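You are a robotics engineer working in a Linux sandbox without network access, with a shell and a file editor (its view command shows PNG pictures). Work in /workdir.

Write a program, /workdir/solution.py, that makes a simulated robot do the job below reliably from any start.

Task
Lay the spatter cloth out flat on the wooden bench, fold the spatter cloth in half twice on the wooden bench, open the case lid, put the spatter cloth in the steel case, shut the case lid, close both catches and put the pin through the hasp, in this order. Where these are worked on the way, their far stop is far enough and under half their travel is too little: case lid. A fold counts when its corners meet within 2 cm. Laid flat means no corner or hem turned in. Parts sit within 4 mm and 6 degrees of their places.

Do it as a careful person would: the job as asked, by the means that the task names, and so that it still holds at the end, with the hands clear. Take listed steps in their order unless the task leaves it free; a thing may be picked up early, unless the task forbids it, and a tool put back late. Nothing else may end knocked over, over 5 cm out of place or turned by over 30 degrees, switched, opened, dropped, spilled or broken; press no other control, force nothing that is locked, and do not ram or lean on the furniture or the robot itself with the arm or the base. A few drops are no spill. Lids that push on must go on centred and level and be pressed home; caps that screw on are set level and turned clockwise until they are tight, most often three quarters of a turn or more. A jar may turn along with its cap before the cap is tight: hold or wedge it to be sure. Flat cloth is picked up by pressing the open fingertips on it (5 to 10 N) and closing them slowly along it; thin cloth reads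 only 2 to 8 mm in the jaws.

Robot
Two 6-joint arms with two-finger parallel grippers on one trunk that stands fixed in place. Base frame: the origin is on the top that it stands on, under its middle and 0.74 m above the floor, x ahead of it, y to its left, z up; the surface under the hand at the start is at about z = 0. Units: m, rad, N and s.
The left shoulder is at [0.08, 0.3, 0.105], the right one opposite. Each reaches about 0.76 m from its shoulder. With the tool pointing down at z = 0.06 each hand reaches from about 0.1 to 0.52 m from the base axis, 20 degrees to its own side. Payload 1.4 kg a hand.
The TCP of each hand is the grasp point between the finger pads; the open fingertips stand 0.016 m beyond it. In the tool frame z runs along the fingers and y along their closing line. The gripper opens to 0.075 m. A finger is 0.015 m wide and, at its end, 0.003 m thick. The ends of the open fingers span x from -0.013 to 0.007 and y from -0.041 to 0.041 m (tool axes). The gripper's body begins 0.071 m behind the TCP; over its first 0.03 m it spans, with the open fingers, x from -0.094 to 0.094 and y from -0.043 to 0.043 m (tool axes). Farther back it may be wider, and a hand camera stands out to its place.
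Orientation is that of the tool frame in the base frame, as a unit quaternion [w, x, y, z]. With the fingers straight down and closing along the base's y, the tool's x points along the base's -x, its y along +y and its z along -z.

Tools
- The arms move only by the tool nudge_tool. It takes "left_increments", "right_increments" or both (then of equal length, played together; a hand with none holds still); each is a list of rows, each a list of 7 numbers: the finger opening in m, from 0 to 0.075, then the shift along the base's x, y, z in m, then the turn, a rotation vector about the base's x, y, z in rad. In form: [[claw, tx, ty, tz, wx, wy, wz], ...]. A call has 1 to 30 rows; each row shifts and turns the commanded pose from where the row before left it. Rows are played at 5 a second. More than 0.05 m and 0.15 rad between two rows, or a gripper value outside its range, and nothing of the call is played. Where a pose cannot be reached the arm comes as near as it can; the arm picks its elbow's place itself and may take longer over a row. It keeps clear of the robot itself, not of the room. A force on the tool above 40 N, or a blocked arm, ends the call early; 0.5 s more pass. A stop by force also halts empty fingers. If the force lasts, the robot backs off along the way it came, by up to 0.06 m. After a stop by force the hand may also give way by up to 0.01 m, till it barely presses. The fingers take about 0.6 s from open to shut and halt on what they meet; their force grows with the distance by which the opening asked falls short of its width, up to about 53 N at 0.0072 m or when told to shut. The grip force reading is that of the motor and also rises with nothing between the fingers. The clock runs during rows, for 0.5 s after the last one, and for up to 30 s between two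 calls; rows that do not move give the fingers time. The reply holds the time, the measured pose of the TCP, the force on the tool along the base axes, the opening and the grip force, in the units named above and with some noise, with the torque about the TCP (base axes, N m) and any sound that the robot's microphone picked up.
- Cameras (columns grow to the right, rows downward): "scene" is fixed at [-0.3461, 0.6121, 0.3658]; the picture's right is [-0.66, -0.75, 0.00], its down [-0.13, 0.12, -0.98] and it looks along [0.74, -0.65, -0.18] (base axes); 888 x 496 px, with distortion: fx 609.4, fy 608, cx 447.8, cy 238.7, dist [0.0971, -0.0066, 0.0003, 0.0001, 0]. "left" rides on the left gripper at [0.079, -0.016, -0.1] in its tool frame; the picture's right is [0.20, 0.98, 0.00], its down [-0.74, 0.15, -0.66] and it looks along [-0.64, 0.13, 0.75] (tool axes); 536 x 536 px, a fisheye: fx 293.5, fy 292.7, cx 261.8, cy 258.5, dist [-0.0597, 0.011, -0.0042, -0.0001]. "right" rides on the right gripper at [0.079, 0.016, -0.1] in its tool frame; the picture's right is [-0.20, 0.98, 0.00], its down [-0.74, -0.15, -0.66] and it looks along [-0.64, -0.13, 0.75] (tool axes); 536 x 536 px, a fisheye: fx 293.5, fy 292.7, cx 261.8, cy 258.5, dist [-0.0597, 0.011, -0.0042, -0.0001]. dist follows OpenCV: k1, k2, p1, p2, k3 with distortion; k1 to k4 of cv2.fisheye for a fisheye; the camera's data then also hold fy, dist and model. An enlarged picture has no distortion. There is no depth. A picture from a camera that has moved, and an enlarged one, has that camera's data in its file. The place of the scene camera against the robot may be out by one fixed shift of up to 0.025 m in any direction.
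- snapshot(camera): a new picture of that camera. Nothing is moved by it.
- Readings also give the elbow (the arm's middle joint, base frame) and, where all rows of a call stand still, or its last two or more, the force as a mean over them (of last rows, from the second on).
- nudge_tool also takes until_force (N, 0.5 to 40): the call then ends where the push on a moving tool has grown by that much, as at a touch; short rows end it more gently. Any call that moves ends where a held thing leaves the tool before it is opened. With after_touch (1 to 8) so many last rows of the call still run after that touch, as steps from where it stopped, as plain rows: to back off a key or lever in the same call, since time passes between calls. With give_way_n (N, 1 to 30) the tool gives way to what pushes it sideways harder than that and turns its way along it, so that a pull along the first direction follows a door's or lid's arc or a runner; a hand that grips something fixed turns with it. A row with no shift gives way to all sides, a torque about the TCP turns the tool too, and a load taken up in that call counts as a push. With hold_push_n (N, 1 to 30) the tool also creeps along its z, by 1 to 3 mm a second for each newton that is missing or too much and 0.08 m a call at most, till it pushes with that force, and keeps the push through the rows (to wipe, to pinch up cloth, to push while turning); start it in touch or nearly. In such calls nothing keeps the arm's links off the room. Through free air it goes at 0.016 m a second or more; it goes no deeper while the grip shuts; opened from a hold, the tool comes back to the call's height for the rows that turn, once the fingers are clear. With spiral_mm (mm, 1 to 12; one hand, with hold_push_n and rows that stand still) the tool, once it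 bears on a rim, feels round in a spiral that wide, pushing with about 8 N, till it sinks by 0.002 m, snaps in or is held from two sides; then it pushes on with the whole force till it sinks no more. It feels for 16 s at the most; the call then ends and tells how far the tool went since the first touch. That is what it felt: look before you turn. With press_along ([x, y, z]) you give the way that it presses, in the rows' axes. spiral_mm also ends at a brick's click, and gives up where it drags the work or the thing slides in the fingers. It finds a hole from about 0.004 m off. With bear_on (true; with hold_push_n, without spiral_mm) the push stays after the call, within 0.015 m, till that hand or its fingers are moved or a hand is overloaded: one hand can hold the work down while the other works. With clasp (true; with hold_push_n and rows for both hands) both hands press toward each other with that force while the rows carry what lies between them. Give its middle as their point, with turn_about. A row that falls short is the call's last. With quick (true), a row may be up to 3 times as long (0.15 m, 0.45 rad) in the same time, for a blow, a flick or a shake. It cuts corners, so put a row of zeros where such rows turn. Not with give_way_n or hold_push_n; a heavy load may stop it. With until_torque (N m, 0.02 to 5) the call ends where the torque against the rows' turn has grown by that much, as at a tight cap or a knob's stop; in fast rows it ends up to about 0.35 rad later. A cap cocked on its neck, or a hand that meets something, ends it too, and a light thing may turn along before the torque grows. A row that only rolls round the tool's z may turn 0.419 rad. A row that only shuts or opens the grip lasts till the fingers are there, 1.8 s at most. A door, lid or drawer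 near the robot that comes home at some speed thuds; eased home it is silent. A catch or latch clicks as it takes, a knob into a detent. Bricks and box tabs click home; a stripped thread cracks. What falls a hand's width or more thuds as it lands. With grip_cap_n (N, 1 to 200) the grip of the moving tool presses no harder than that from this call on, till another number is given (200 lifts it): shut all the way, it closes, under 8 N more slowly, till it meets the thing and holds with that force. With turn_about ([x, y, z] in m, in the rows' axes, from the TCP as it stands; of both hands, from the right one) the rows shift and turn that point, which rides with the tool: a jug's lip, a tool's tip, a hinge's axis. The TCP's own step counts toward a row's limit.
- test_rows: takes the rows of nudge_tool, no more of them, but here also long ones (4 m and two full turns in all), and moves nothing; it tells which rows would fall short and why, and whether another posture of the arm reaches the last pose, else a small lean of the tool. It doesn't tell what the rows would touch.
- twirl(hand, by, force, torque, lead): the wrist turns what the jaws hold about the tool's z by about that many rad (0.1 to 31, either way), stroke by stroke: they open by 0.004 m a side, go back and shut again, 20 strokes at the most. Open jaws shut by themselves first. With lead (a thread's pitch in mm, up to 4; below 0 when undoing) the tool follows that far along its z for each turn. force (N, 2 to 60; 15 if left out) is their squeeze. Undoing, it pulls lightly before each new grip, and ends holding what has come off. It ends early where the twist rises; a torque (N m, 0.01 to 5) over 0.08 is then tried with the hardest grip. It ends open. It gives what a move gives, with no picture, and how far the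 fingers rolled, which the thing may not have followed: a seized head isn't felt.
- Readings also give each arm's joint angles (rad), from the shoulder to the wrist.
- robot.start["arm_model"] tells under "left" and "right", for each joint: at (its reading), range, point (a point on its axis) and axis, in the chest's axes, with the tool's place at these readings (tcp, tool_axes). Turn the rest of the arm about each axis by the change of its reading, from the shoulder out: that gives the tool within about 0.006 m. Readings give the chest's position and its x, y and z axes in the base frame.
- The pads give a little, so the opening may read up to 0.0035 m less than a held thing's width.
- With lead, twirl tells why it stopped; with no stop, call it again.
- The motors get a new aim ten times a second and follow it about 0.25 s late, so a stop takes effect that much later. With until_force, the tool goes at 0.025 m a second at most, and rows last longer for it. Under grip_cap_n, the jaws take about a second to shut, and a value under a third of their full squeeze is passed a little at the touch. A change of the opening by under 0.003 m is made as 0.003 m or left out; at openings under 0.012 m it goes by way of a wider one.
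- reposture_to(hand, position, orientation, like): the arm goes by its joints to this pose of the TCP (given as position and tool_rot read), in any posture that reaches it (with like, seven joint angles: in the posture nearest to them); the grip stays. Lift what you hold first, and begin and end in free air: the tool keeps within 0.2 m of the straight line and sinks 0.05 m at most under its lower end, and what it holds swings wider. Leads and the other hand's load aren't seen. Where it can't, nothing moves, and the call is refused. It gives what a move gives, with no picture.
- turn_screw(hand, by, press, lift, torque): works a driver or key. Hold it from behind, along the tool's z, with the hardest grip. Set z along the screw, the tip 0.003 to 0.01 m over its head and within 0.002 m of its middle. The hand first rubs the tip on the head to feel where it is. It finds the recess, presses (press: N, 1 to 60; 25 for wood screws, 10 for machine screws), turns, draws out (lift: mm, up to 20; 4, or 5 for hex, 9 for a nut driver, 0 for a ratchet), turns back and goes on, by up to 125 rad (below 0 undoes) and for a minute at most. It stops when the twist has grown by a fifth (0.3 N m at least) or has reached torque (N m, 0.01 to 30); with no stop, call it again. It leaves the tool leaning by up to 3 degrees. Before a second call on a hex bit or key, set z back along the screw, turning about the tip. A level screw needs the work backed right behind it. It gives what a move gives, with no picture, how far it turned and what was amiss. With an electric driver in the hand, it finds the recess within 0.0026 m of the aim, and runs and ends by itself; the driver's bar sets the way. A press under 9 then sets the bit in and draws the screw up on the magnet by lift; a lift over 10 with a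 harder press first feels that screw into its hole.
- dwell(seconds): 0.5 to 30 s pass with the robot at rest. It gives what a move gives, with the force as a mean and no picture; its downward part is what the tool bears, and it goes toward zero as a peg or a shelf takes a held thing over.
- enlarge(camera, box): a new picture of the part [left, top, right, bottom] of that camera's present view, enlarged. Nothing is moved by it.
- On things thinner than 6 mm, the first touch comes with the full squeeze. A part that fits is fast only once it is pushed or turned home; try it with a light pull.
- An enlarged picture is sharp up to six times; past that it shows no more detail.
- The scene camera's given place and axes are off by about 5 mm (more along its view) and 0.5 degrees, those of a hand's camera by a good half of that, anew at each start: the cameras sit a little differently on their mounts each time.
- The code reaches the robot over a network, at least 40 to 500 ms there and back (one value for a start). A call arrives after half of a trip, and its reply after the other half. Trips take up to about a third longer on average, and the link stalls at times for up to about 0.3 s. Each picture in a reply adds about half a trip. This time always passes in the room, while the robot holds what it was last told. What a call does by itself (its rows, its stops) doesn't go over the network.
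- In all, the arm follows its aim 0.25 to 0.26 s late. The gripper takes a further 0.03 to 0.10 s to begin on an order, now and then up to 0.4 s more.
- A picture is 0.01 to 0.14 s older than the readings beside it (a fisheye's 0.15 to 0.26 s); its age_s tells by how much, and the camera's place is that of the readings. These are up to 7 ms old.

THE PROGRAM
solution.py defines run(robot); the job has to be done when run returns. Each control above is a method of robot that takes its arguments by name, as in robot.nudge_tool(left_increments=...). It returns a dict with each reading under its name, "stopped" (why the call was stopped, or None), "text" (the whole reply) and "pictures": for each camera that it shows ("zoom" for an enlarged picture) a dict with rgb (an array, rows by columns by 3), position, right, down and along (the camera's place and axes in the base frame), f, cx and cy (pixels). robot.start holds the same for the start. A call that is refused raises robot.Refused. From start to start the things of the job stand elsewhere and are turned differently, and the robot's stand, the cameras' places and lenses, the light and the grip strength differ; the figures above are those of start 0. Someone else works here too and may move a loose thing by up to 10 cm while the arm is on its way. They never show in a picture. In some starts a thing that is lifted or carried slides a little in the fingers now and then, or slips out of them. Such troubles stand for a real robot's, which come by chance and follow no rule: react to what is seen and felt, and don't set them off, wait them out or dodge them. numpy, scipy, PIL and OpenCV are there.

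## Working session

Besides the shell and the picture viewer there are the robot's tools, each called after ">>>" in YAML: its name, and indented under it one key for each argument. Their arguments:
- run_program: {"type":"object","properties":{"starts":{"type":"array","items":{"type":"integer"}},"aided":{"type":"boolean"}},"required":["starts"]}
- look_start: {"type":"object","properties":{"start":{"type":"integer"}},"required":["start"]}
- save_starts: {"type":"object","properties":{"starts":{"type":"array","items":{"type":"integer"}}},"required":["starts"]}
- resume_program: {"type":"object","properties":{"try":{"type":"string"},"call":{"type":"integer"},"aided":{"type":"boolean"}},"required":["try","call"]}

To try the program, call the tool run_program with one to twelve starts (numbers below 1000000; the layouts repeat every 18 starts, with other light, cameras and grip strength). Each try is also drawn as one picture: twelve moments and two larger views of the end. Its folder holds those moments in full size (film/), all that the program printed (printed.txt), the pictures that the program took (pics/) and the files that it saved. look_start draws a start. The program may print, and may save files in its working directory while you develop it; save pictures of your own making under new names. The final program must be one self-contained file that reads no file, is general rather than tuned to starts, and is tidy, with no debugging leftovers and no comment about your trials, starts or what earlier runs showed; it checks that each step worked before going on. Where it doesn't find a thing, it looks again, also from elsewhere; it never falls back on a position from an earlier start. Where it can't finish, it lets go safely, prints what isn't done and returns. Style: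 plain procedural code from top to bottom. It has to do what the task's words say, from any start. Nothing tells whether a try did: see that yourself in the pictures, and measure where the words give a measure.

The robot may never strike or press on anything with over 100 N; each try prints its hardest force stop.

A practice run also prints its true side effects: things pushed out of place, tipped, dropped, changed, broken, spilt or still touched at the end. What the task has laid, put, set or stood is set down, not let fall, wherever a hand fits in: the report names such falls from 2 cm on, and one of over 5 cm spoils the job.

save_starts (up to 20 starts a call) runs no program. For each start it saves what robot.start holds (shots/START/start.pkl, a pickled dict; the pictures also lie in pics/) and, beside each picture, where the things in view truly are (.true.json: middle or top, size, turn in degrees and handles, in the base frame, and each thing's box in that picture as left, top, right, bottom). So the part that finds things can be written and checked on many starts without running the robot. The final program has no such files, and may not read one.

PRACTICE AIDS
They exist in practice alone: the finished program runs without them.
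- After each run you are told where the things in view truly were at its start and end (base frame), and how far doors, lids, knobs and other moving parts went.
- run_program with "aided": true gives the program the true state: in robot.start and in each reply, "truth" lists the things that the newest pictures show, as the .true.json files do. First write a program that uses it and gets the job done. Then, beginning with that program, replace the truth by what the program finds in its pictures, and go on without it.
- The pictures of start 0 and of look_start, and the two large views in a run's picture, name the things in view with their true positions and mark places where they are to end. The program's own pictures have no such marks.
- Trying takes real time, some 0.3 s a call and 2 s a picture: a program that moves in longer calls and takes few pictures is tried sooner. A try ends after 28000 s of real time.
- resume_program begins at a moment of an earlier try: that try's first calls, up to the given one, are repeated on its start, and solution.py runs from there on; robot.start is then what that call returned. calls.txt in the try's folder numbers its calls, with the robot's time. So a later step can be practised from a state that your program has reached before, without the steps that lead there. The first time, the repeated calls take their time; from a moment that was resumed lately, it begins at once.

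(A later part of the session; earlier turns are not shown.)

```bash
cd /workdir; cat src/i_pin.py; cat src/z_main.py
```

```text
# ---------------------------------------------------------------- the pin

HASP = (0, -0.1265, 0.054)  # the top of its hole
PIN_RADIUS, PIN_REACH = 0.0075, 0.041  # of the head; from the head's middle to the point
PIN_SLANT = 0.55
PIN_HOVER = 0.102  # the fingertips' height when the pin's point hangs just clear of the hasp


def yellowness(view):
    red, yellow = tints(view)
    return np.where(red < 0.35, yellow, 0)


def pins_in(view):
    """The pins that a view shows lying on the bench: the middle of the head, the way to the point, and a score."""
    found, (red, yellow) = [], tints(view)
    for part in blobs(yellowness(view) > 0.55, 12)[:8]:
        rim = on_plane(view, outline(part), PIN_RADIUS)
        head = on_plane(view, np.argwhere(part).mean(0)[::-1], PIN_RADIUS)
        if not 0.007 < size(rim - head).max() < 0.019:
            continue
        ways = level(np.radians(np.arange(0, 360, 1.0)))
        shank = head + ways[:, None] * np.arange(0.015, 0.038, 0.001)[:, None]
        aside = np.cross(UP, ways)[:, None]
        steel = [np.mean([sample(view, -yellow - red, shank + d * aside).mean(1) for d in ds], 0)
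                 for ds in ((-0.0015, 0, 0.0015), (-0.0065,), (0.0065,))]
        score = steel[0] - np.maximum(steel[1], steel[2]).clip(0)
        best = np.argmax(score)
        near = (ways @ ways[best] > 0.96) * np.maximum(score - score[best] / 2, 0)
        note("pin?", in_bench(head), score[best], np.degrees(heading(ways[best])), size(rim - head).max())  # dev
        if score[best] > 0.12:
            found.append(SimpleNamespace(head=head, way=unit(near @ ways), score=score[best]))
    return sorted(found, key=lambda pin: -pin.score)


def close_up(hand, point, span):
    """An enlarged picture of so wide a part of the room about a point."""
    view = dict(S.robot.start["pictures"][hand])
    view["eye"], view["axes"] = true_camera(hand, joints(hand), S.errors[hand])
    half = max(span / 2 / size(point - view["eye"]) * view["f"], 45)
    middle = np.clip(project(view, point), half, np.array(view["rgb"].shape[1::-1]) - 1 - half)
    return look(hand, [*(middle - half), *(middle + half)])


def find_pin():
    """Look for the pin where it was last, then all over the free bench."""
    places = [(0.15, 0.13, "left"), (0.17, -0.05, "left"), (0.3, -0.15, "right"), (0.3, -0.35, "right"), (0.3, 0.25, "left")]
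    if S.pin is not None:
        places.insert(0, (*S.pin[:2], "left" if in_bench(S.pin)[1] > -0.16 else "right"))
    for x, y, hand in 2 * places:
        with another_try():
            park(OTHER[hand])
            for pin in pins_in(look_over(hand, square([x, y, 0], 0.2), distance=0.3)):
                if in_bench(pin.head)[1] < FIXTURE_Y:
                    pin = pin_seen(hand, pin) or pin
                    S.pin = pin.head
                    return pin
    raise Failed("the pin was not found")


def pin_seen(hand, pin):
    """The pin as an enlarged picture shows it, or None if it is no longer about there."""
    pins = [p for p in pins_in(close_up(hand, pin.head + 0.015 * pin.way, 0.14)) if size(p.head - pin.head) < 0.02]
    t = D.truth["locking pin"]; note("pin", *((pins[0].head + 0.016 * pins[0].way - in_truth(t["centre"]), np.degrees(heading(pins[0].way)), t["yaw"]) if pins else ()))  # dev
    return pins[0] if pins else None


def grip_cost(hand, tips, R):
    """The cost of standing at these places with these tool axes, and of coming down on them."""
    cost = 0
    for rise in (0, 0.05):
        q = joints_at(hand, tips + rise * UP, R)
        cost = cost + strain(hand, q, 0.03, 0.01, other=False) + 0.02 * np.nan_to_num((q[..., 4:] ** 2).sum(-1))
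    return cost


def head_grip(head, way):
    """The right hand's place and axes for a slanting grip in which the pin can be stood upright."""
    return head * [1, 1, 0] + 0.005 * way + 0.005 * UP, hand_axes(heading(-way), -PIN_SLANT)


def shank_grip(head, way, along=0.027, skew=0.0, lean=0.0):
    """A hand's place and axes for a grip across the pin, so far `along` it from its head."""
    R = hand_axes(heading(way) + skew, lean)
    return (head + along * way + 0.005 * R[..., 0]) * [1, 1, 0] + 0.01 * abs(lean) * UP, R


def take_pin(hand, pin, grip):
    """Close a hand on the pin, at the place that `grip` gives for it."""
    tip, R = grip(pin.head, pin.way)
    park(OTHER[hand])
    travel(hand, joints_at(hand, tip + 0.05 * UP, R), grip=0.03, floor=0.03)
    seen = pin_seen(hand, pin)
    if seen is None or seen.way @ pin.way < 0.9:
        raise Failed("the pin has been moved")
    tip, R = grip(seen.head, seen.way)
    go(hand, tip + 0.02 * UP, R, step=0.02)
    settle({hand: tip + 0.018 * UP}, 0.001)
    shift([hand], -0.016 * UP, 0.008)
    settle({hand: tip + 0.001 * UP}, 0.0015)
    fingers([hand], [0.024, 0.018, 0.012, 0.006, 0, 0, 0])
    S.held[hand] = tip_pose(hand)[1]
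    look(hand)  # dev
    if not holds_pin(hand):
        raise Failed("the pin was missed")


def holds_pin(hand):
    return S.grip[hand] == 0 and 0.002 < width(hand) < 0.02


def set_down(hand, tip, R):
    """Lay the held pin on the bench."""
    travel(hand, joints_at(hand, tip + 0.05 * UP, R), floor=0.025)
    go(hand, tip + 0.014 * UP, R, step=0.015)
    settle({hand: tip + 0.012 * UP}, 0.002)
    shift([hand], -0.01 * UP, 0.006)
    settle({hand: tip + 0.001 * UP}, 0.002)
    fingers([hand], [0.012, 0.018, 0.024, 0.03])
    shift([hand], 0.07 * UP, 0.02)


def move_pin(pin, heads, ways, costs):
    """Take the pin from above and lay it as it costs least, of these places and ways."""
    grips = list(itertools.product((0.027, 0.036, 0), (0, np.pi, -0.5, 0.5, np.pi - 0.5, np.pi + 0.5), np.arange(-0.6, 0.61, 0.2)))
    options = []
    for hand in SIDE:
        firsts = [grip_cost(hand, *shank_grip(pin.head, pin.way, *g)) + 0.8 + 30 * abs(g[0] - 0.027) + 3 * np.sin(g[1]) ** 2 + g[2] ** 2 for g in grips]
        for k in np.argsort(firsts)[:6]:
            along, skew, lean = grips[k]
            tips, R = shank_grip(heads, ways, along, np.pi * round(skew / np.pi), lean)
            totals = firsts[k] + grip_cost(hand, tips, R) + costs
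            best = np.argmin(totals)
            options.append((totals[best], hand, grips[k], tips[best], R[best], heads[best]))
    cost, hand, grip, tip, R, head = min(options, key=lambda option: option[0])
    note("move_pin", hand, cost, grip, in_bench(pin.head), in_bench(head))  # dev
    take_pin(hand, pin, lambda *seen: shank_grip(*seen, *grip))
    if box_distance(to_frame(S.case, pin.head), [-0.13, -0.21, -1], [0.13, 0, 1]) < 0:  # out from under the catches
        shift([hand], 0.005 * UP - 0.025 * level(S.case[2] + np.pi / 2), 0.01)
    shift([hand], 0.05 * UP, 0.015)
    set_down(hand, tip, R)
    S.pin = head


def pin_places(xs, ys):
    """Places in the bench's frame, each with the pin turned all round."""
    x, y, yaw = (a.ravel() for a in np.meshgrid(xs, ys, np.radians(np.arange(0, 360, 15))))
    return at_bench(x, y, PIN_RADIUS), level(yaw)


def clear_lane():
    """If the pin lies where the cloth is to be spread, lay it beside the case."""
    for _ in range(4):
        pin = find_pin()
        if in_bench([pin.head, pin.head + PIN_REACH * pin.way])[:, 1].min() > LANE + CLOTH / 2 + 0.018:
            return
        heads, ways = pin_places([max(-0.19, out_from_robot(0.14))], [-0.08, -0.04, 0])
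        with another_try():
            move_pin(pin, heads, ways, np.maximum(ways @ away(), 0))


def bring_pin(pin):
    """Lay the pin where the right hand can take it by its head, or at least by its shank."""
    heads, ways = pin_places(out_from_robot(np.array([0.17, 0.22, 0.27, 0.32])), [-0.3, -0.26, -0.22, -0.17])
    by_head = sum(grip_cost("right", *head_grip(heads, ways @ turn(2, off))) for off in (-0.25, 0, 0.25))
    by_shank = 3 + grip_cost("right", *shank_grip(heads, ways))
    move_pin(pin, heads, ways, np.minimum(by_head, by_shank))


def hole_in(view, aside):
    """Where a view shows the hasp's hole, dark within its ring; None if it does not."""
    steps, ahead = np.arange(-0.03, 0.03, 0.0002), np.cross(UP, aside)
    points = at_case(*HASP) + steps[:, None, None] * ahead + steps[70:-70, None] * aside
    shade = np.log(sample(view, view["rgb"].min(-1), points) + 20)
    x, y = np.mgrid[-36:37, -36:37] * 0.0002
    ring = abs(np.hypot(x, y) - 0.0058) < 0.001
    parts = [np.hypot(x, y) < 0.0038] + [ring & (side > 0.004) for side in (x, -x, y, -y)]
    hole, *round_it = (cv2.filter2D(shade, -1, part.astype(np.float32) / part.sum()) for part in parts)
    score = (np.min(round_it, 0) + np.mean(round_it, 0)) / 2 - hole
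    note("hole", score.max(), np.unravel_index(np.argmax(score), score.shape))  # dev
    return points[np.unravel_index(np.argmax(score), score.shape)] if score.max() > 0.15 else None


def shank_in(view, aside, tip, within):
    """Where along `aside` the line of the hanging pin's shank meets the hasp's top, and its slope.

    The line passes `within` so much of the fingertips at `tip`."""
    heights, steps, fits = np.arange(0.016, 0.036, 0.0004), np.arange(-0.019, 0.019, 0.0001), []
    colours, hole = np.log(view["rgb"].astype(np.float32) + 20), at_case(*HASP)
    across, up, _ = np.linalg.solve(np.c_[aside, UP, view["eye"] - tip], view["eye"] - hole)
    for slope in np.arange(-0.35, 0.351, 0.01):
        band = sample(view, colours, hole + heights[:, None, None] * (UP + slope * aside) + steps[:, None] * aside)
        edges = np.sqrt(size(band[:, 6:] - band[:, :-6])).mean(0)
        pairs = np.minimum(edges[60:], edges[:-60]) + 0.3 * (edges[60:] + edges[:-60])
        pairs *= abs(steps[33:-33] + slope * up - across) < within
        fits.append((pairs.max() - 0.1 * slope ** 2, steps[33 + np.argmax(pairs)], slope))
    note("shank", *max(fits), "off tip", max(fits)[1] + max(fits)[2] * up - across)  # dev
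    return max(fits)[1:]


def watch_hasp():
    """Bring the left camera to where it sees the hasp across the right camera's line of sight."""
    hole = at_case(*HASP)
    q = viewpoints("left", hole, 0.18, 0.36, 16000, (0.7, 1.3))
    clear, ways = shows("left", q, hole + np.array([[0, 0, 0], [0, 0, 0.015]]))
    sight = to_frame(S.case, hole - np.linspace(0, 1, 30)[:, None] * ways[:, :1])
    handle = box_distance(sight, [-0.052, -0.072, 0], [0.052, -0.058, 0.088]).min(1)
    other = unit((hole - true_camera("right", joints("right"), S.errors["right"])[0]) * [1, 1, 0])
    across = abs(np.cross(unit(ways[:, 0] * [1, 1, 0]), other)[:, 2])
    worth = clear.all(1) * np.clip(handle / 0.02, 0, 1) * across / (0.3 + size(ways[:, 0]))
    note("watch", worth.max(), across[np.argmax(worth)], ways[np.argmax(worth), 0])  # dev
    travel("left", q[np.argmax(worth)])


def aim_pin():
    """Set the hanging pin upright over the hole, as both cameras show them. Returns the hole as the left one sees it."""
    for _ in range(6):
        sights = []
        for hand, within in (("right", 0.002), ("left", 0.014)):
            view = close_up(hand, at_case(*HASP) + 0.016 * UP, 0.075)
            aside = unit(np.cross(at_case(*HASP) - view["eye"], UP))
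            hole, (offset, slope) = hole_in(view, aside), shank_in(view, aside, tip_pose("right")[0], within)
            if hole is None or not holds_pin("right"):
                return None
            sights.append([*aside, (hole - at_case(*HASP)) @ aside - offset, slope])
        miss, lean = np.linalg.lstsq(np.array(sights)[:, :3], np.array(sights)[:, 3:], rcond=None)[0].T
        note("aim", miss, lean, "truth", in_truth(D.truth["locking pin"]["centre"]) - in_truth(np.array(D.truth["steel case"]["centre"]) * [1, 1, 0] + turn(2, np.radians(D.truth["steel case"]["yaw"])) @ HASP), D.truth["locking pin"].get("tilt"))  # dev
        if size(miss) < 0.001 and size(lean) < 0.07:
            return hole
        tip, R = tip_pose("right")
        if size(tip[:2] + miss[:2] - hole[:2]) > 0.035:
            break
        if size(lean) > 0.05:
            miss -= 0.05 * lean
            go("right", tip + miss, spin(np.cross(lean, UP)) @ R, step=0.005)
        settle({"right": (tip + miss) * [1, 1, 0] + PIN_HOVER * UP}, 0.0005)
    return None


def lower_pin():
    """Lower the aimed pin. True if it went through the hasp; if it met something, it is raised again."""
    above = tip_pose("right")[0] * [1, 1, 0] + PIN_HOVER * UP
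    for depth in (0.004, 0.009, 0.015, 0.025, 0.036):
        aim = above - depth * UP
        settle({"right": aim}, 0.0008 + 0.04 * depth)
        if tip_pose("right")[0][2] > aim[2] + 0.004:
            note("blocked at", depth, tip_pose("right")[0] - aim)  # dev
            shift(["right"], 0.015 * UP + depth * UP, 0.01)
            settle({"right": above})
            return False
    return True


def stand_pin():
    """Carry the pin, held by its head, to hang upright over the hasp."""
    way = unit(S.held["right"].T @ np.cross(S.held["right"][:, 1], UP))
    way *= np.sign(way[0])
    R = turn(2, np.radians(np.arange(0, 360, 10))) @ spin(unit(np.cross(way, -UP)) * np.arccos(-way[2]))
    tips = at_case(*HASP[:2]) + 0.003 * R[:, :, 2] * [1, 1, 0] + (PIN_HOVER - 0.036) * UP
    q = joints_at("right", tips, R)
    centres, radii = body("right", q, 0.03)
    close = radii + 0.008 - box_distance(to_frame(S.case, centres), [-0.112, -0.14, 0], [0.112, 0.12, 0.065])
    cost = sum(strain("right", joints_at("right", tips + z * UP, R), 0.03, 0.01, case=False, other=False) for z in (0, 0.07))
    cost += np.nan_to_num(2000 * (np.maximum(close[:, 6:], 0) ** 2).sum(1) + 0.05 * (q[:, 4:] ** 2).sum(1), nan=1e6)
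    tip, R = tips[np.argmin(cost)] + 0.036 * UP, R[np.argmin(cost)]
    note("insert", cost.min(), R[:, 2], R[:, 0])  # dev
    travel("right", joints_at("right", tip + 0.035 * UP, R), floor=0.025)
    go("right", tip + 0.006 * UP, R, step=0.012)
    settle({"right": tip})


def sits_on(hole):
    """True if the left camera shows the pin's head right on this hole."""
    head = hole + 0.009 * UP
    view = close_up("left", head, 0.09)
    note("sits", [size(np.cross(rays(view, np.argwhere(part).mean(0)[::-1]), head - view["eye"])) for part in blobs(yellowness(view) > 0.55, 200)[:3]], in_truth(D.truth["locking pin"]["centre"]) - at_case(*HASP), D.truth["locking pin"].get("tilt"))  # dev
    return any(size(np.cross(rays(view, np.argwhere(part).mean(0)[::-1]), head - view["eye"])) < 0.006
               for part in blobs(yellowness(view) > 0.55, 200)[:3])


def insert_pin(pin):
    """Take the pin by its head and put it through the hasp. True if it is seen to sit there."""
    locate_case("right")
    take_pin("right", pin, head_grip)
    shift(["right"], 0.05 * UP, 0.015)
    stand_pin()
    for _ in range(5):
        if not holds_pin("right"):
            return False
        if size(tip_pose("right")[0][:2] - at_case(*HASP)[:2]) > 0.02:
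            break
        watch_hasp()
        hole = aim_pin()
        if hole is not None and lower_pin():
            fingers(["right"], [0.018, 0.03, 0.03])
            shift(["right"], 0.02 * UP - 0.06 * tip_pose("right")[1][:, 2], 0.02)
            return sits_on(hole)
    park("left")
    shift(["right"], 0.03 * UP)
    set_down("right", *head_grip(pin.head, pin.way))
    return False


def pin_the_hasp():
    for _ in range(12):
        pin = find_pin()
        with another_try():
            if grip_cost("right", *head_grip(pin.head, pin.way)) > 1:
                bring_pin(pin)
            elif insert_pin(pin):
                return
    raise Failed("the pin is not through the hasp")


# ---------------------------------------------------------------- the job

def get_ready():
    find_case()
    S.near = {hand: near_edge(hand) for hand in SIDE}
    clear_lane()


def run(robot):
    begin(robot)
    steps = [(get_ready, "find the things"), (fold_twice, "lay the cloth flat and fold it twice"),
             (open_lid, "open the lid"), (stow, "put the cloth in the case"), (shut_lid, "shut the lid"),
             (close_catches, "close the catches"), (pin_the_hasp, "put the pin through the hasp")]
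    try:
        while steps:
            steps[0][0]()
            steps.pop(0)
        for hand in SIDE:
            park(hand)
        print("Done.")
    except Exception as why:
        print(f"Stopped: {why}. Not done: {', '.join(name for _, name in steps) or 'nothing'}.")
        put_down()
```

```bash
cd /workdir; grep -n "JUDGE" runs/051_start231/log.txt | tail -5; awk '{print}' runs/051_start231/log.txt | tail -90 | cut -c1-220
```

```text
811:[519 t=868 w=1757] JUDGE strip True 11.36
882:[563 t=941 w=1962] JUDGE packet True 13.08
[686 t=1141 w=2291]     __exit__/another_try/put_down/fingers l 2 tip [-0.2559,0.0551,0.0223] F [-0.1,-0.5,1.0] M [0.0,0.01,-0.04] w 0.0403 0  stops so far: 1, the hardest at 40 N
[687 t=1143 w=2292]     __exit__/another_try/put_down/shift l 3 tip [-0.255,0.0576,0.0712] F [0.7,1.7,-1.1] M [0.02,0.0,0.02] w 0.0403 0  stops so far: 1, the hardest at 40 N
[688 t=1144 w=2294]     __exit__/another_try/put_down/fingers r 2 tip [-0.0517,-0.4206,0.1756] F [0.2,0.2,0.6] M [-0.01,-0.01,-0.02] w 0.0749 0  stops so far: 1, the hardest at 40 N
[689 t=1145 w=2295]     find_pin/park/travel r 1 tip [-0.0517,-0.4197,0.1756] F [-0.4,-0.1,0.4] M [0.01,0.04,-0.04] w 0.0749 0.1  stops so far: 1, the hardest at 40 N
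[690 t=1149 w=2301]     look_over/look_from/travel l 17 tip [-0.2225,0.0835,0.1352] F [-0.5,-1.6,0.2] M [-0.04,0.0,0.06] w 0.0749 0.1  stops so far: 1, the hardest at 40 N
[691 t=1149 w=2302]   view 168 left find_pin/look_over/look_from [[0.064,0.068,0.006],[0.063,0.066,0.018],[0.066,0.057,0.005],[0.063,0.061,0.006]] 0.26 0.026
[691 t=1149 w=2302] pin? [-0.2328,0.0707,0.0075] 0.552 -155 0.01196
[692 t=1149 w=2303]   view 169 left find_pin/pin_seen/close_up [[0.064,0.068,0.006],[0.063,0.066,0.018],[0.066,0.057,0.005],[0.063,0.061,0.006]] 0.26 0.026
[692 t=1149 w=2303] pin? [-0.233,0.0692,0.0075] 0.6031 -154 0.01242
[692 t=1149 w=2303] pin [-0.0002,0.005,-0.0005] -153.6 117
[692 t=1149 w=2304] move_pin left 19.25 [0.036,-0.5,-0.6] [-0.233,0.0692,0.0075] [-0.1006,-0.3,0.0075]
[693 t=1151 w=2306]     take_pin/park/travel r 1 tip [-0.05,-0.4187,0.1752] F [-0.4,-0.5,0.0] M [-0.01,0.01,0.05] w 0.0749 0.1  stops so far: 1, the hardest at 40 N
[694 t=1155 w=2309]     move_pin/take_pin/travel l 15 tip [-0.2615,0.0543,0.0561] F [-1.1,-1.5,0.6] M [-0.01,0.01,0.01] w 0.03 0  stops so far: 1, the hardest at 40 N
[695 t=1155 w=2311]   view 170 left take_pin/pin_seen/close_up [[0.064,0.068,0.006],[0.063,0.066,0.018],[0.066,0.057,0.005],[0.063,0.061,0.006]] 0.26 0.026
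[695 t=1155 w=2311] pin? [-0.2345,0.0654,0.0075] 0.5029 -154 0.01139
[695 t=1155 w=2311] pin [-0.0018,0.0013,-0.0005] -153.9 117
[696 t=1156 w=2311]     move_pin/take_pin/go l 2 tip [-0.2644,0.0492,0.0248] F [0.1,-0.6,0.9] M [0.01,0.0,0.01] w 0.03 0  stops so far: 1, the hardest at 40 N
[697 t=1157 w=2312]     bring_pin/move_pin/take_pin/settle l 1 tip [-0.262,0.0499,0.0241] F [-0.5,-0.3,0.4] M [0.02,0.02,0.0] w 0.03 0.1  stops so far: 1, the hardest at 40 N
[698 t=1158 w=2313]     bring_pin/move_pin/take_pin/shift l 3 tip [-0.2633,0.0491,0.0079] F [-0.7,-0.7,0.8] M [0.0,-0.04,0.02] w 0.03 0.1  stops so far: 1, the hardest at 40 N
[699 t=1160 w=2314]     bring_pin/move_pin/take_pin/fingers l 7 tip [-0.2619,0.0489,0.0073] F [0.5,1.4,1.0] M [0.0,-0.01,-0.01] w 0 26.1  stops so far: 1, the hardest at 40 N
[700 t=1160 w=2316]   view 171 left bring_pin/move_pin/take_pin [[0.064,0.068,0.006],[0.063,0.066,0.018],[0.066,0.057,0.005],[0.063,0.061,0.006]] 0.26 0.026
[700 t=1160 w=2316] FAILED eads, ways, np.minimum(by_head, by_shank))
    ~~~~~~~~^^^^^^^^^^^^^^^^^^^^^^^^^^^^^^^^^^^^^^^^^^^^^^^^^
  File "solution.py", line 2028, in move_pin
    take_pin(hand, pin, lambda *seen: shank_grip(*seen, *grip))
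    ~~~~~~~~^^^^^^^^^^^^^^^^^^^^^^^^^^^^^^^^^^^^^^^^^^^^^^^^^^^
  File "solution.py", line 1996, in take_pin
    raise Failed("the pin was missed")
<run_path>.Failed: the pin was missed

[701 t=1161 w=2317]     __exit__/another_try/put_down/fingers l 2 tip [-0.2612,0.0494,0.0074] F [-1.5,-1.3,-0.4] M [0.0,-0.03,0.01] w 0.0399 0.1  stops so far: 1, the hardest at 40 N
[702 t=1162 w=2317]     __exit__/another_try/put_down/shift l 3 tip [-0.2602,0.0511,0.0756] F [-0.1,-0.4,-0.4] M [-0.01,0.01,-0.03] w 0.0399 0  stops so far: 1, the hardest at 40 N
[703 t=1163 w=2318]     __exit__/another_try/put_down/fingers r 2 tip [-0.05,-0.4187,0.1752] F [0.2,-0.4,0.3] M [-0.02,0.04,0.02] w 0.0749 0  stops so far: 1, the hardest at 40 N
[704 t=1164 w=2319]     find_pin/park/travel r 1 tip [-0.05,-0.4187,0.1752] F [0.2,-0.4,0.6] M [-0.02,0.03,0.01] w 0.0749 0  stops so far: 1, the hardest at 40 N
[705 t=1168 w=2322]     look_over/look_from/travel l 17 tip [-0.2263,0.0546,0.1277] F [-1.2,1.0,0.2] M [0.03,-0.03,0.03] w 0.0749 0.1  stops so far: 1, the hardest at 40 N
[706 t=1168 w=2323]   view 172 left find_pin/look_over/look_from [[0.064,0.068,0.006],[0.063,0.066,0.018],[0.066,0.057,0.005],[0.063,0.061,0.006]] 0.26 0.026
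[706 t=1168 w=2323] pin? [-0.2291,0.0647,0.0075] 0.5165 -167 0.009425
[706 t=1168 w=2323] pin? [-0.2318,0.0723,0.0075] 0.491 -150 0.008412
[707 t=1168 w=2324]   view 173 left find_pin/pin_seen/close_up [[0.064,0.068,0.006],[0.063,0.066,0.018],[0.066,0.057,0.005],[0.063,0.061,0.006]] 0.26 0.026
[707 t=1168 w=2324] pin? [-0.2286,0.064,0.0075] 0.5184 -167 0.0101
[707 t=1168 w=2324] pin? [-0.2314,0.0725,0.0075] 0.4651 -149 0.009584
[707 t=1168 w=2324] pin [-0.0002,0.0033,0.0005] -167 111
[707 t=1168 w=2325] move_pin left 4.858 [0.036,0.0,-0.6] [-0.2286,0.064,0.0075] [-0.1006,-0.3,0.0075]
[708 t=1170 w=2327]     take_pin/park/travel r 1 tip [-0.05,-0.4187,0.1752] F [0.6,-0.4,0.1] M [0.01,0.0,0.02] w 0.0749 0  stops so far: 1, the hardest at 40 N
[709 t=1176 w=2331]     move_pin/take_pin/travel l 25 tip [-0.2609,0.054,0.0552] F [-0.1,0.7,0.1] M [-0.05,-0.02,0.01] w 0.0304 0.1  stops so far: 1, the hardest at 40 N
[710 t=1176 w=2332]   view 174 left take_pin/pin_seen/close_up [[0.064,0.068,0.006],[0.063,0.066,0.018],[0.066,0.057,0.005],[0.063,0.061,0.006]] 0.26 0.026
[710 t=1176 w=2332] pin? [-0.2299,0.0654,0.0075] 0.517 -159 0.01138
[710 t=1176 w=2332] pin [-0.0009,0.0027,0.0005] -159.3 111
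[711 t=1177 w=2333]     move_pin/take_pin/go l 2 tip [-0.2586,0.0555,0.0269] F [-0.3,2.3,0.3] M [0.01,-0.05,-0.04] w 0.0304 0  stops so far: 1, the hardest at 40 N
[712 t=1178 w=2333]     bring_pin/move_pin/take_pin/settle l 1 tip [-0.2597,0.0547,0.0229] F [0.1,0.4,0.2] M [0.01,-0.01,-0.03] w 0.0304 0.1  stops so far: 1, the hardest at 40 N
[713 t=1179 w=2334]     bring_pin/move_pin/take_pin/settle l 1 tip [-0.259,0.0551,0.0231] F [0.2,0.3,0.4] M [0.01,0.01,-0.01] w 0.0304 0.2  stops so far: 1, the hardest at 40 N
[714 t=1180 w=2335]     bring_pin/move_pin/take_pin/settle l 1 tip [-0.259,0.0551,0.0231] F [1.2,0.4,0.4] M [-0.03,0.01,-0.01] w 0.0304 0  stops so far: 1, the hardest at 40 N
[715 t=1180 w=2336]     bring_pin/move_pin/take_pin/settle l 1 tip [-0.2598,0.0536,0.0234] F [0.5,0.8,0.7] M [-0.03,-0.03,0.01] w 0.0304 0  stops so far: 1, the hardest at 40 N
[716 t=1182 w=2337]     bring_pin/move_pin/take_pin/shift l 3 tip [-0.2607,0.0518,0.0093] F [-1.2,-0.9,0.2] M [0.01,0.0,0.02] w 0.0304 0.1  stops so far: 1, the hardest at 40 N
[717 t=1182 w=2337]     bring_pin/move_pin/take_pin/settle l 1 tip [-0.2598,0.0538,0.0063] F [-0.4,0.1,0.2] M [0.01,-0.04,0.01] w 0.0304 0.1  stops so far: 1, the hardest at 40 N
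[718 t=1185 w=2340]     bring_pin/move_pin/take_pin/fingers l 7 tip [-0.2597,0.0543,0.0052] F [-0.4,0.5,0.5] M [0.02,-0.04,0.02] w 0.0046 53.3  stops so far: 1, the hardest at 40 N
[719 t=1185 w=2341]   view 175 left bring_pin/move_pin/take_pin [[0.064,0.068,0.006],[0.063,0.066,0.018],[0.066,0.057,0.005],[0.063,0.061,0.006]] 0.26 0.026
[720 t=1186 w=2343]     pin_the_hasp/bring_pin/move_pin/shift l 4 tip [-0.2592,0.0561,0.053] F [0.3,0.4,-2.5] M [-0.02,0.02,-0.01] w 0.0046 53.2  stops so far: 1, the hardest at 40 N
[721 t=1187 w=2347]     move_pin/set_down/travel l 30 tip [-0.2585,0.0558,0.0541] F [-0.7,0.2,-0.9] M [-0.01,-0.01,0.0] w 0.0046 53.3  stops so far: 1, the hardest at 40 N
[722 t=1188 w=2348]     move_pin/set_down/travel l 1 tip [-0.2585,0.0558,0.0541] F [0.0,0.8,-0.6] M [-0.01,-0.03,-0.03] w 0.0046 53.3  stops so far: 1, the hardest at 40 N
[722 t=1188 w=2348] SHORT left [-2.086,0.119,2.178,1.374,-0.3792,0.672] [-0.9313,0.9044,0.9543,1.2267,0.5794,-1.6708] 0.003157
[723 t=1189 w=2351]     move_pin/set_down/travel l 30 tip [-0.2585,0.0558,0.0541] F [0.4,-0.6,-0.7] M [-0.01,0.0,-0.03] w 0.0046 53  stops so far: 1, the hardest at 40 N
[724 t=1190 w=2352]     move_pin/set_down/travel l 1 tip [-0.2585,0.0558,0.0541] F [0.4,-0.2,-1.2] M [-0.02,-0.02,0.0] w 0.0046 53.3  stops so far: 1, the hardest at 40 N
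[724 t=1190 w=2352] SHORT left [-2.086,0.119,2.178,1.374,-0.3792,0.672] [-0.9313,0.9044,0.9543,1.2267,0.5794,-1.6708] 0.003157
[725 t=1191 w=2355]     move_pin/set_down/travel l 30 tip [-0.258,0.0554,0.0548] F [-0.7,0.0,-0.5] M [-0.01,0.02,-0.03] w 0.0046 53  stops so far: 1, the hardest at 40 N
[726 t=1192 w=2356]     move_pin/set_down/travel l 4 tip [-0.258,0.0554,0.0548] F [-1.1,-0.9,-0.9] M [-0.02,-0.02,0.02] w 0.0046 52.9  stops so far: 1, the hardest at 40 N
[726 t=1192 w=2356] SHORT left [-2.079,0.113,2.176,1.374,-0.3772,0.672] [-0.9313,0.9044,0.9543,1.2267,0.5794,-1.6708] 0.001803
[726 t=1192 w=2356] FAILED move_pin
    set_down(hand, tip, R)
    ~~~~~~~~^^^^^^^^^^^^^^
  File "solution.py", line 2005, in set_down
    travel(hand, joints_at(hand, tip + 0.05 * UP, R), floor=0.025)
    ~~~~~~^^^^^^^^^^^^^^^^^^^^^^^^^^^^^^^^^^^^^^^^^^^^^^^^^^^^^^^^
  File "solution.py", line 498, in travel
    raise Failed(f"the {hand} arm was kept from its place")
<run_path>.Failed: the left arm was kept from its place

[727 t=1194 w=2358]     __exit__/another_try/put_down/shift l 2 tip [-0.2592,0.0534,0.0215] F [-0.5,0.6,-0.3] M [0.01,0.01,-0.01] w 0.0046 52.4  stops so far: 1, the hardest at 40 N
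[728 t=1195 w=2359]     __exit__/another_try/put_down/fingers l 2 tip [-0.2592,0.0535,0.0215] F [-0.3,1.0,0.8] M [0.03,0.03,-0.05] w 0.0395 0  stops so far: 1, the hardest at 40 N
[729 t=1196 w=2360]     __exit__/another_try/put_down/shift l 3 tip [-0.258,0.0559,0.054] F [0.4,0.5,-1.3] M [-0.03,0.02,0.0] w 0.0395 0  stops so far: 1, the hardest at 40 N
[730 t=1197 w=2361]     __exit__/another_try/put_down/fingers r 2 tip [-0.05,-0.4187,0.1752] F [0.6,-0.6,-0.1] M [0.0,-0.02,-0.01] w 0.0749 0  stops so far: 1, the hardest at 40 N
[731 t=1198 w=2363]     find_pin/park/travel r 1 tip [-0.0508,-0.4193,0.1749] F [-1.0,-0.9,-1.6] M [-0.01,-0.03,0.01] w 0.0749 0.1  stops so far: 1, the hardest at 40 N
[732 t=1199 w=2365]     look_over/look_from/travel l 20 tip [-0.2578,0.0558,0.0539] F [0.3,0.5,-0.8] M [-0.01,0.0,-0.01] w 0.0745 0.1  stops so far: 1, the hardest at 40 N
[732 t=1199 w=2365] SHORT left [-2.077,0.122,2.175,1.374,-0.3772,0.665] [-1.14,-0.2342,1.976,1.3981,0.0236,-0.0272] -0.01305
[733 t=1201 w=2367]     look_over/look_from/travel l 16 tip [-0.2538,0.0549,0.0639] F [-0.9,-0.4,-1.2] M [-0.01,0.02,-0.02] w 0.0745 0.1  stops so far: 1, the hardest at 40 N
[733 t=1201 w=2367] SHORT left [-2.035,0.037,2.173,1.377,-0.3732,0.642] [-1.14,-0.2342,1.976,1.3981,0.0236,-0.0272] -0.01819
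[734 t=1202 w=2368]     put_down/fingers l 2 tip [-0.2538,0.0549,0.0639] F [-0.6,-0.2,0.1] M [0.02,-0.01,-0.02] w 0.0745 0.1  stops so far: 1, the hardest at 40 N
[735 t=1202 w=2369]     put_down/shift l 3 tip [-0.2534,0.0561,0.0673] F [0.7,0.7,-0.6] M [-0.02,-0.03,-0.05] w 0.0745 0  stops so far: 1, the hardest at 40 N
[736 t=1204 w=2370]     put_down/fingers r 2 tip [-0.0508,-0.4193,0.1749] F [-1.2,-0.1,-0.6] M [0.03,-0.03,0.03] w 0.0749 0  stops so far: 1, the hardest at 40 N
[736 t=1204 w=2370] END
```

```bash
cd /workdir; cat src/c_move.py
```

```text
# ---------------------------------------------------------------- keeping clear

# The case's frame has x along the hinge and y from the catches to the hinge. The bench's frame is the case's as it
# is first found. In it, these bound the free bench:
LEAFLET_X, TRAY_X, TRAY_Y, FIXTURE_Y, WALL_X, WALL_Y = 0.12, -0.025, -0.507, 0.2, 0.3, -0.71
PILE = 0.09  # what lies loose on the bench is no higher


def from_frame(frame, x, y, z):
    return np.stack(np.broadcast_arrays(x, y, z), -1) @ turn(2, frame[2]).T + [frame[0], frame[1], 0]


def to_frame(frame, points):
    return (np.asarray(points, float) - [frame[0], frame[1], 0]) @ turn(2, frame[2])


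def at_case(x, y, z=0.0):
    return from_frame(S.case, x, y, z)


def at_bench(x, y, z=0.0):
    return from_frame(S.bench, x, y, z)


def in_bench(points):
    return to_frame(S.bench, points)


def body(hand, q, grip, errors=None):
    """Centres and radii of spheres that cover the arm. The fingers come first and the upper arm last."""
    errors = S.errors[hand] if errors is None else errors
    half = grip / 2
    finger = ((0.002, 0.002, 0.012, 0.004), (-0.002, 0.003, 0, 0.008), (-0.008, 0.004, -0.015, 0.012),
              (-0.012, 0.007, -0.035, 0.016), (-0.006, 0.012, -0.058, 0.015), (-0.04, 0.008, -0.052, 0.02),
              (-0.08, 0.012, -0.06, 0.014))
    gripper = [[x, side * (half + y), z, r] for x, y, z, r in finger for side in (1, -1)]
    gripper += [[x, y, -0.083, 0.017] for x in (-0.078, -0.044, -0.012) for y in (-0.03, 0.03)]
    gripper += [[-0.07, 0, -0.105, 0.03], [-0.044, 0, -0.115, 0.034], [-0.044, 0, -0.15, 0.034],
                [0.03, -0.008 * SIDE[hand], -0.11, 0.01], [0.085, -0.016 * SIDE[hand], -0.104, 0.02]]
    parts = ([[0, 0, z, 0.038] for z in (0, 0.07, 0.14, 0.2)],
             [[0, 0, 0, 0.05]] + [[-0.06, 0, z, 0.035] for z in (0.05, 0.11, 0.17)],
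             [[-0.07, 0, 0, 0.044], [-0.03, 0, -0.04, 0.035], [0, 0, -0.074, 0.045]], gripper)
    centres = [origin[..., None, :] + np.array(part)[:, :3] @ np.swapaxes(R, -1, -2)
               for (origin, R), part in zip(links(hand, q + errors[:6]), parts)]
    radii = np.concatenate([np.array(part)[:, 3] for part in parts[::-1]])
    return np.concatenate(centres[::-1], -2) + errors[6:9], radii


def box_distance(points, low, high):
    gap = np.maximum(np.array(low) - points, points - np.array(high))
    return size(np.maximum(gap, 0)) + np.minimum(gap.max(-1), 0)


def own_clearance(hand, q, grip, other):
    """How far the arm keeps from the robot itself, beyond the room that the robot insists on."""
    centres, radii = body(hand, q, grip, np.zeros(9))
    own = size(centres[..., :-4, None, :] - centres[..., None, -4:-1, :]).min(-1) - radii[-1] - 0.012
    own[..., -4:] = 1
    centres, radii = centres[..., :-4, :], radii[:-4]
    gaps = [own, size(centres[..., :2]) - np.where(centres[..., 2] < 0.12, 0.062, 0.04)]
    gaps += [box_distance(centres, [0.025, y - 0.1, -1], [0.095, y + 0.1, 0.07]) - 0.017 for y in (-0.3, 0.3)]
    if other is not False:
        other = joints(OTHER[hand]) if other is True else other
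        theirs, their_radii = body(OTHER[hand], other, S.grip[OTHER[hand]], np.zeros(9))
        squares = (centres ** 2).sum(-1)[..., None] + (theirs ** 2).sum(-1)[..., None, :]
        apart = np.sqrt(abs(squares - 2 * centres @ np.swapaxes(theirs, -1, -2)))
        gaps.append((apart - their_radii).min(-1) - 0.015)
    return (np.min(gaps, 0) - radii).min(-1)


def case_boxes():
    """The ring, the catches, and the shut case with its handle or the walls and lid of the open one."""
    boxes = [([-0.14, -0.087], [-0.106, -0.063, 0.056]), ([-0.088, -0.14], [0.088, -0.106, 0.06])]
    boxes += [([x - 0.018, -0.168], [x + 0.018, -0.106, 0.042]) for x in (-0.07, 0.07)]
    if not S.lid_open:
        return boxes + [([-0.112, -0.115], [0.112, 0.12, 0.056]), ([-0.052, -0.072], [0.052, -0.058, 0.088])]
    boxes += [([x - 0.003, -0.115], [x + 0.003, 0.115, 0.05]) for x in (-0.109, 0.109)]
    boxes += [([-0.112, y], [0.112, 0.19, z]) for y, z in ((0.106, 0.09), (0.115, 0.16), (0.13, 0.29))]
    return boxes + [([-0.112, -0.115], [0.112, -0.106, 0.05])]


def clearance(hand, q, grip=OPEN, floor=0.0, case=True, other=True):
    """The arm's least distance from the room. The bench counts as `floor` high, and not for the fingers at 0."""
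    centres, radii = body(hand, q, grip)
    local, radii = in_bench(centres[..., :-4, :]), radii[:-4]
    bench = local[..., 2] - floor
    if floor == 0:
        bench[..., :8] = 1
    boxes = [([-1, -2], [TRAY_X, TRAY_Y, 0.012]), ([-1, -2], [TRAY_X, TRAY_Y - 0.02, 0.045]), ([-1, FIXTURE_Y], [1, 2, 0.075])]
    gaps = [bench, 0.866 * (LEAFLET_X - local[..., 0]) + 0.5 * local[..., 2], WALL_X - local[..., 0], local[..., 1] - WALL_Y]
    gaps += [box_distance(local, [*low, -1], high) for low, high in boxes]
    if case:
        local = to_frame(S.case, centres[..., :-4, :])
        gaps += [box_distance(local, [*low, -1], high) for low, high in case_boxes()]
    return np.nan_to_num(np.minimum((np.min(gaps, 0) - radii).min(-1), own_clearance(hand, q, grip, other)), nan=-1.0)


# ---------------------------------------------------------------- moving

def joints(hand):
    return read_joints(S.reply, hand)


def tip_pose(hand):
    p, R = true_tool(hand, joints(hand), S.errors[hand])
    return p + R @ TIP, R


def joints_at(hand, tip, R):
    return readings_for(hand, tip - R @ TIP, R)


def width(hand):
    return S.reply[hand + "_grip_width"]


def angle_between(A, B):
    return np.arccos(np.clip(((A * B).sum((-1, -2)) - 1) / 2, -1, 1))


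def hand_axes(yaw, lean=0.0):
    """Fingers down and closing across the heading `yaw`, their tips leaning forward along it."""
    return turn(2, yaw) @ turn(1, -np.asarray(lean)) @ DOWN


def play(rows, **options):
    """Send rows to the hands. Returns why they were stopped, if they were."""
    for first in range(0, max(map(len, rows.values())), 30):
        part = {hand: np.array(r[first:first + 30], float) for hand, r in rows.items()}
        S.reply = S.robot.nudge_tool(**{hand + "_increments": r.tolist() for hand, r in part.items()}, **options)
        S.grip.update({hand: r[-1, 0] for hand, r in part.items()})
        if S.reply["stopped"]:
            return S.reply["stopped"]
    return None


def follow(paths, step=0.035, grip=None, **options):
    """Run the hands together along finely spaced paths of joint readings, at most `step` a row."""
    poses = {hand: forward(hand, path) for hand, path in paths.items()}
    if any(np.isnan(p).any() for p, _ in poses.values()):
        raise Failed("a place is out of reach")
    effort = np.max([np.maximum(size(np.diff(p, axis=0)) / step, angle_between(R[1:], R[:-1]) / 0.135)
                     for p, R in poses.values()], 0)
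    effort = np.r_[0, np.cumsum(effort + 1e-6)]
    marks = np.linspace(0, effort[-1], int(effort[-1]) + 2)
    rows = {}
    for hand, path in paths.items():
        p, R = forward(hand, np.stack([np.interp(marks, effort, joint) for joint in np.transpose(path)], -1))
        turns = Rotation.from_matrix(R[1:] @ R[:-1].transpose(0, 2, 1)).as_rotvec()
        rows[hand] = np.c_[np.full(len(turns), S.grip[hand] if grip is None else grip), np.diff(p, axis=0), turns]
    return play(rows, **options)


def through(waypoints, pieces=12):
    """A finely spaced path through joint waypoints."""
    return np.concatenate([np.linspace(a, b, pieces, axis=-2) for a, b in zip(waypoints, waypoints[1:])], -2)


def line(hand, tip, R=None):
    """The joint path on which the fingertips go straight to a place."""
    start, R0 = tip_pose(hand)
    share = np.linspace(0, 1, 25)[:, None]
    turning = np.zeros(3) if R is None else Rotation.from_matrix(R @ R0.T).as_rotvec()
    return joints_at(hand, start + share * (tip - start), spin(share * turning) @ R0)


def go(hand, tip, R=None, **options):
    return follow({hand: line(hand, tip, R)}, **options)


def shift(hands, by, step=0.03, **options):
    """Move the hands by a vector without turning them."""
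    count = int(size(np.array(by, float)) / step) + 1
    return play({hand: [[S.grip[hand], *np.divide(by, count), 0, 0, 0]] * count for hand in hands}, **options)


def settle(aims, within=0.0012):
    """Take out what the soft joints leave between the fingertips and their aims."""
    for gain in (1, 0.8, 0.6, 0.5):
        misses = {hand: aim - tip_pose(hand)[0] for hand, aim in aims.items()}
        rows = {hand: [[S.grip[hand], *miss * min(gain, 0.03 / size(miss)), 0, 0, 0]]
                for hand, miss in misses.items() if size(miss) > within}
        if not rows or play(rows):
            return


def fingers(hands, openings, **options):
    return play({hand: [[opening, 0, 0, 0, 0, 0, 0] for opening in openings] for hand in hands}, **options)


def travel(hand, goal, grip=None, floor=PILE):
    """Take the arm through free air to the joint readings `goal`, round what is in the way."""
    spread = np.linspace(0, 0.7, 240)[:, None] * [1, 1, 1, 1, 0.5, 0.3]
    for _ in range(3):
        start = joints(hand)
        vias = np.clip((start + goal) / 2 + spread * S.random.normal(size=spread.shape), JOINT_LOW + 0.06, JOINT_HIGH - 0.06)
        paths = through([start + 0 * vias, vias, goal + 0 * vias], 9)
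        tight = np.maximum(0.03 - clearance(hand, paths, floor=floor), 0) + 0.3 * np.maximum(0.05 - joint_room(paths), 0)
        legs = np.stack([size(vias - start), size(vias - goal)], -1)
        via = vias[np.argmin(legs.sum(1) + ((1000 * tight ** 2 + 10 * tight) * np.maximum(legs, 1).repeat(9, 1)).sum(1))]
        if follow({hand: through([start, via, goal], 20)}, step=0.045, grip=grip):
            raise Failed(f"the {hand} arm met something on its way")
        if size(forward(hand, joints(hand))[0] - forward(hand, goal)[0]) < 0.03:
            return
        note("SHORT", hand, joints(hand), goal, own_clearance(hand, joints(hand), width(hand), True))  # dev
    raise Failed(f"the {hand} arm was kept from its place")


def park(hand):
    """Fold the arm back over its own base, turned aside as far as it must be to keep off the open lid."""
    q = np.array([[post * SIDE[hand], -0.5, 1.95, 1.2, 0, 0] for post in (0.1, 0.4, 0.7, 1.0, 1.3)])
    travel(hand, q[np.argmax(np.minimum(clearance(hand, q, other=False), 0.03))], grip=OPEN)


# ---------------------------------------------------------------- looking

def arms_in_sight(hand, q):
    """The spheres that can hide something from this hand's camera: its own arm above the wrist, and the other arm."""
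    (own, own_radii), (theirs, their_radii) = body(hand, q, OPEN), body(OTHER[hand], joints(OTHER[hand]), OPEN)
    fixed = np.r_[theirs, [arm_base(h) - 0.05 * UP for h in SIDE]]
    fixed = np.broadcast_to(fixed, own.shape[:-2] + fixed.shape)
    return np.concatenate([own[..., -8:, :], fixed], -2), np.r_[own_radii[-8:], their_radii, 0.05, 0.05] + 0.008


def white_balance(picture):
    """The colour gains that make the gripper's body, at the foot of its camera's picture, a neutral grey."""
    grey = picture["rgb"][455:530, 225:305].mean((0, 1))
    return grey[1] / grey


def look(hand, box=None):
    """A picture from a hand's camera, in true colours and with the camera's true place."""
    if box is None:
        view = S.robot.snapshot(camera=hand)["pictures"][hand]
    else:
        view = S.robot.enlarge(camera=hand, box=[int(b) for b in box])["pictures"]["zoom"]
    view = dict(view, hand=hand, q=joints(hand), grip=width(hand), arms=arms_in_sight(hand, joints(hand)))
    view["eye"], view["axes"] = true_camera(hand, view["q"], S.errors[hand])
    view["rgb"] = np.clip(view["rgb"] * S.balance[hand] + 0.5, 0, 255).astype(np.uint8)
    keep_view(view)  # dev
    return view


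def look_from(hand, q):
    """A picture from these joint readings, or from as near to them as the arm gets."""
    with contextlib.suppress(Failed):
        travel(hand, q, grip=OPEN)
    return look(hand)


def viewpoints(hand, target, near, far, count=6000, slants=(0, 1)):
    """Reachable joint readings from which the camera sees the target above the fingers."""
    slant, bearing, roll, distance = S.random.uniform([slants[0], 0, 0, near], [slants[1], 7, 7, far], (count, 4)).T
    camera = turn(2, bearing) @ turn(1, np.pi - slant) @ turn(2, roll)
    eye = target - camera[..., 2] * distance[:, None]
    eye0, axes0 = true_camera(hand, joints(hand), S.errors[hand])
    p0, R0 = true_tool(hand, joints(hand), S.errors[hand])
    R = camera @ turn(0, -0.48) @ axes0.T @ R0
    q = readings_for(hand, eye + R @ (R0.T @ (p0 - eye0)), R)
    good = joint_room(q) > 0.1
    good[good] = clearance(hand, q[good], floor=PILE) > 0.025
    if good.any():
        return q[good]
    if target[0] > 0.3:
        raise Failed("there is no view of a place")
    return viewpoints(hand, target + [0.05, 0, 0], near, far, count, slants)


def behind_arms(eye, directions, centres, radii):
    centres = centres - eye[..., None, :]
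    grazing = np.sqrt(np.maximum((centres ** 2).sum(-1) - radii ** 2, 0))
    return (directions @ np.swapaxes(centres, -1, -2) > grazing[..., None, :]).any(-1)


def shows(hand, q, spots):
    """Which spots the camera has in clear sight at joint readings q, and the way from it to each."""
    eye, axes = true_camera(hand, q, S.errors[hand])
    lens = S.robot.start["pictures"][hand]
    ways = spots - eye[..., None, :]
    u, v = np.moveaxis(to_pixels(lens, ways @ axes) - [lens["cx"], lens["cy"]], -1, 0)
    clear = (np.hypot(u, v) < 245) & (v < 0.6 * np.maximum(0, abs(u) - 100) - 55)
    return clear & ~behind_arms(eye, unit(ways), *arms_in_sight(hand, q)), ways


def look_over(hand, spots, views=(), distance=0.35, from_side=False):
    """Take the picture that adds most to what the views so far show of these spots."""
    spots = np.reshape(spots, (-1, 3))
    q = viewpoints(hand, spots.mean(0), 0.6 * distance, 1.5 * distance, 8000, (1.2, 1.7) if from_side else (0, 1))
    clear, ways = shows(hand, q, spots)
    worth = clear * abs(from_side - unit(ways)[..., 2] ** 2) * np.minimum(distance / size(ways), 1)
    for view in views:
        seen, old_ways = shows(view["hand"], view["q"], spots)
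        worth *= np.where(seen, 0.4 * np.minimum(size(unit(ways) - unit(old_ways)) / 0.45, 1), 1)
    return look_from(hand, q[np.argmax(worth.sum(1) / (1 + 0.04 * size(q - joints(hand))))])


def square(middle, side, count=5):
    """A level grid of spots about a point."""
    steps = np.linspace(-side / 2, side / 2, count)
    return middle + np.array([[x, y, 0] for x in steps for y in steps])


def rough_case(view):
    """The place (x, y, yaw) of the shut case, if this view shows most of it."""
    mask = case_mask(view)
    if mask is None:
        return None
    points = on_plane(view, outline(mask), CASE_TOP)[:, :2]
    middle, sides, angle = cv2.minAreaRect(points.astype(np.float32) * 1000)
    if min(sides) < 150 or max(sides) > 330:
        return None
    yaws = np.radians(angle) + np.arange(4) * np.pi / 2
    lid = np.stack(np.meshgrid(np.linspace(-0.05, 0.05, 20), np.linspace(-0.09, -0.04, 20), [0.075]), -1)[:, :, 0]
    dark = view["rgb"][..., 1] < 0.6 * np.median(view["rgb"][mask][:, 1])
    handle = [sample(view, dark, lid @ turn(2, yaw).T + np.r_[middle, 0] / 1000).mean() + np.cos(yaw) for yaw in yaws]
    return np.r_[np.array(middle) / 1000, (yaws[np.argmax(handle)] + np.pi) % (2 * np.pi) - np.pi]


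def find_case():
    """Find the case, and from views all round it what the readings of each arm are out by."""
    rest = {hand: joints(hand) for hand in SIDE}
    for hand in SIDE:
        shift([hand], [-0.08, 0, 0.02])
        park(hand)
    for hand, y in (("left", 0.1), ("right", -0.1), ("left", 0.3), ("right", -0.3)):
        case = rough_case(look_over(hand, square([0.35, y, 0], 0.3)))
        if case is not None:
            break
        park(hand)
    else:
        raise Failed("the case was not found")
    S.case, S.bench, views = case, case, []
    for _ in range(2):
        for hand in ("left", "right"):
            park(OTHER[hand])
            q = viewpoints(hand, at_case(0, 0, CASE_TOP), 0.2, 0.45, 12000)
            chosen = [q[0]]
            while len(chosen) < 10:
                chosen.append(q[np.argmax(size((q[:, None] - chosen) * [2, 1.5, 1.5, 1.5, 1, 0.7]).min(1))])
            while chosen:
                views.append(look_from(hand, chosen.pop(np.argmin(size(chosen - joints(hand))))))
        S.case, S.errors, left_over = fit_errors(views, S.case, rest)
        note("case", S.case, "left over", np.percentile(left_over, [50, 80, 100]) * 293, len(left_over))  # dev
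        if np.percentile(left_over, 80) < 0.008:
            S.bench = S.case
            return
    raise Failed("the views of the case do not agree")


def locate_case(hand):
    """Look where the case now stands. True if its outline is that of the shut case."""
    park(OTHER[hand])
    views, rim = [], at_case(*np.meshgrid(*[np.linspace(-CASE_HALF, CASE_HALF, 3)] * 2), CASE_TOP / 2)
    for count in range(1, 5):
        views.append(look_over(hand, rim, views, 0.3))
        lines = [(view["eye"], case_outline(view) @ view["axes"].T) for view in views]
        if count == 1 or sum(len(line) for _, line in lines) < 120:
            continue
        case = S.case
        for scale in (0.04, 0.01, 0.003):
            fit = least_squares(outline_misses, case, x_scale=[0.02, 0.02, 0.05], loss="cauchy", f_scale=scale, args=(lines,))
            case = fit.x
        note("locate", case - S.case, np.percentile(abs(fit.fun), [50, 70, 90]), len(fit.fun), D.truth["steel case"]["centre"], D.truth["steel case"]["yaw"])  # dev
        if np.percentile(abs(fit.fun), 70) < 0.008:
            S.case = case
            return True
    return False


def begin(robot):
    S.robot, S.reply = robot, robot.start
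    S.grip = {hand: OPEN for hand in SIDE}
    S.errors = {hand: 0 * ERROR_SPREAD for hand in SIDE}
    S.balance = {hand: white_balance(robot.start["pictures"][hand]) for hand in SIDE}
    S.random = np.random.default_rng(0)
    S.case = S.bench = np.array([0.32, 0.2, 0.0])  # till the case is found, the walls count as being near
    S.lid_open, S.held, S.touched, S.pin = False, {}, {}, None
```

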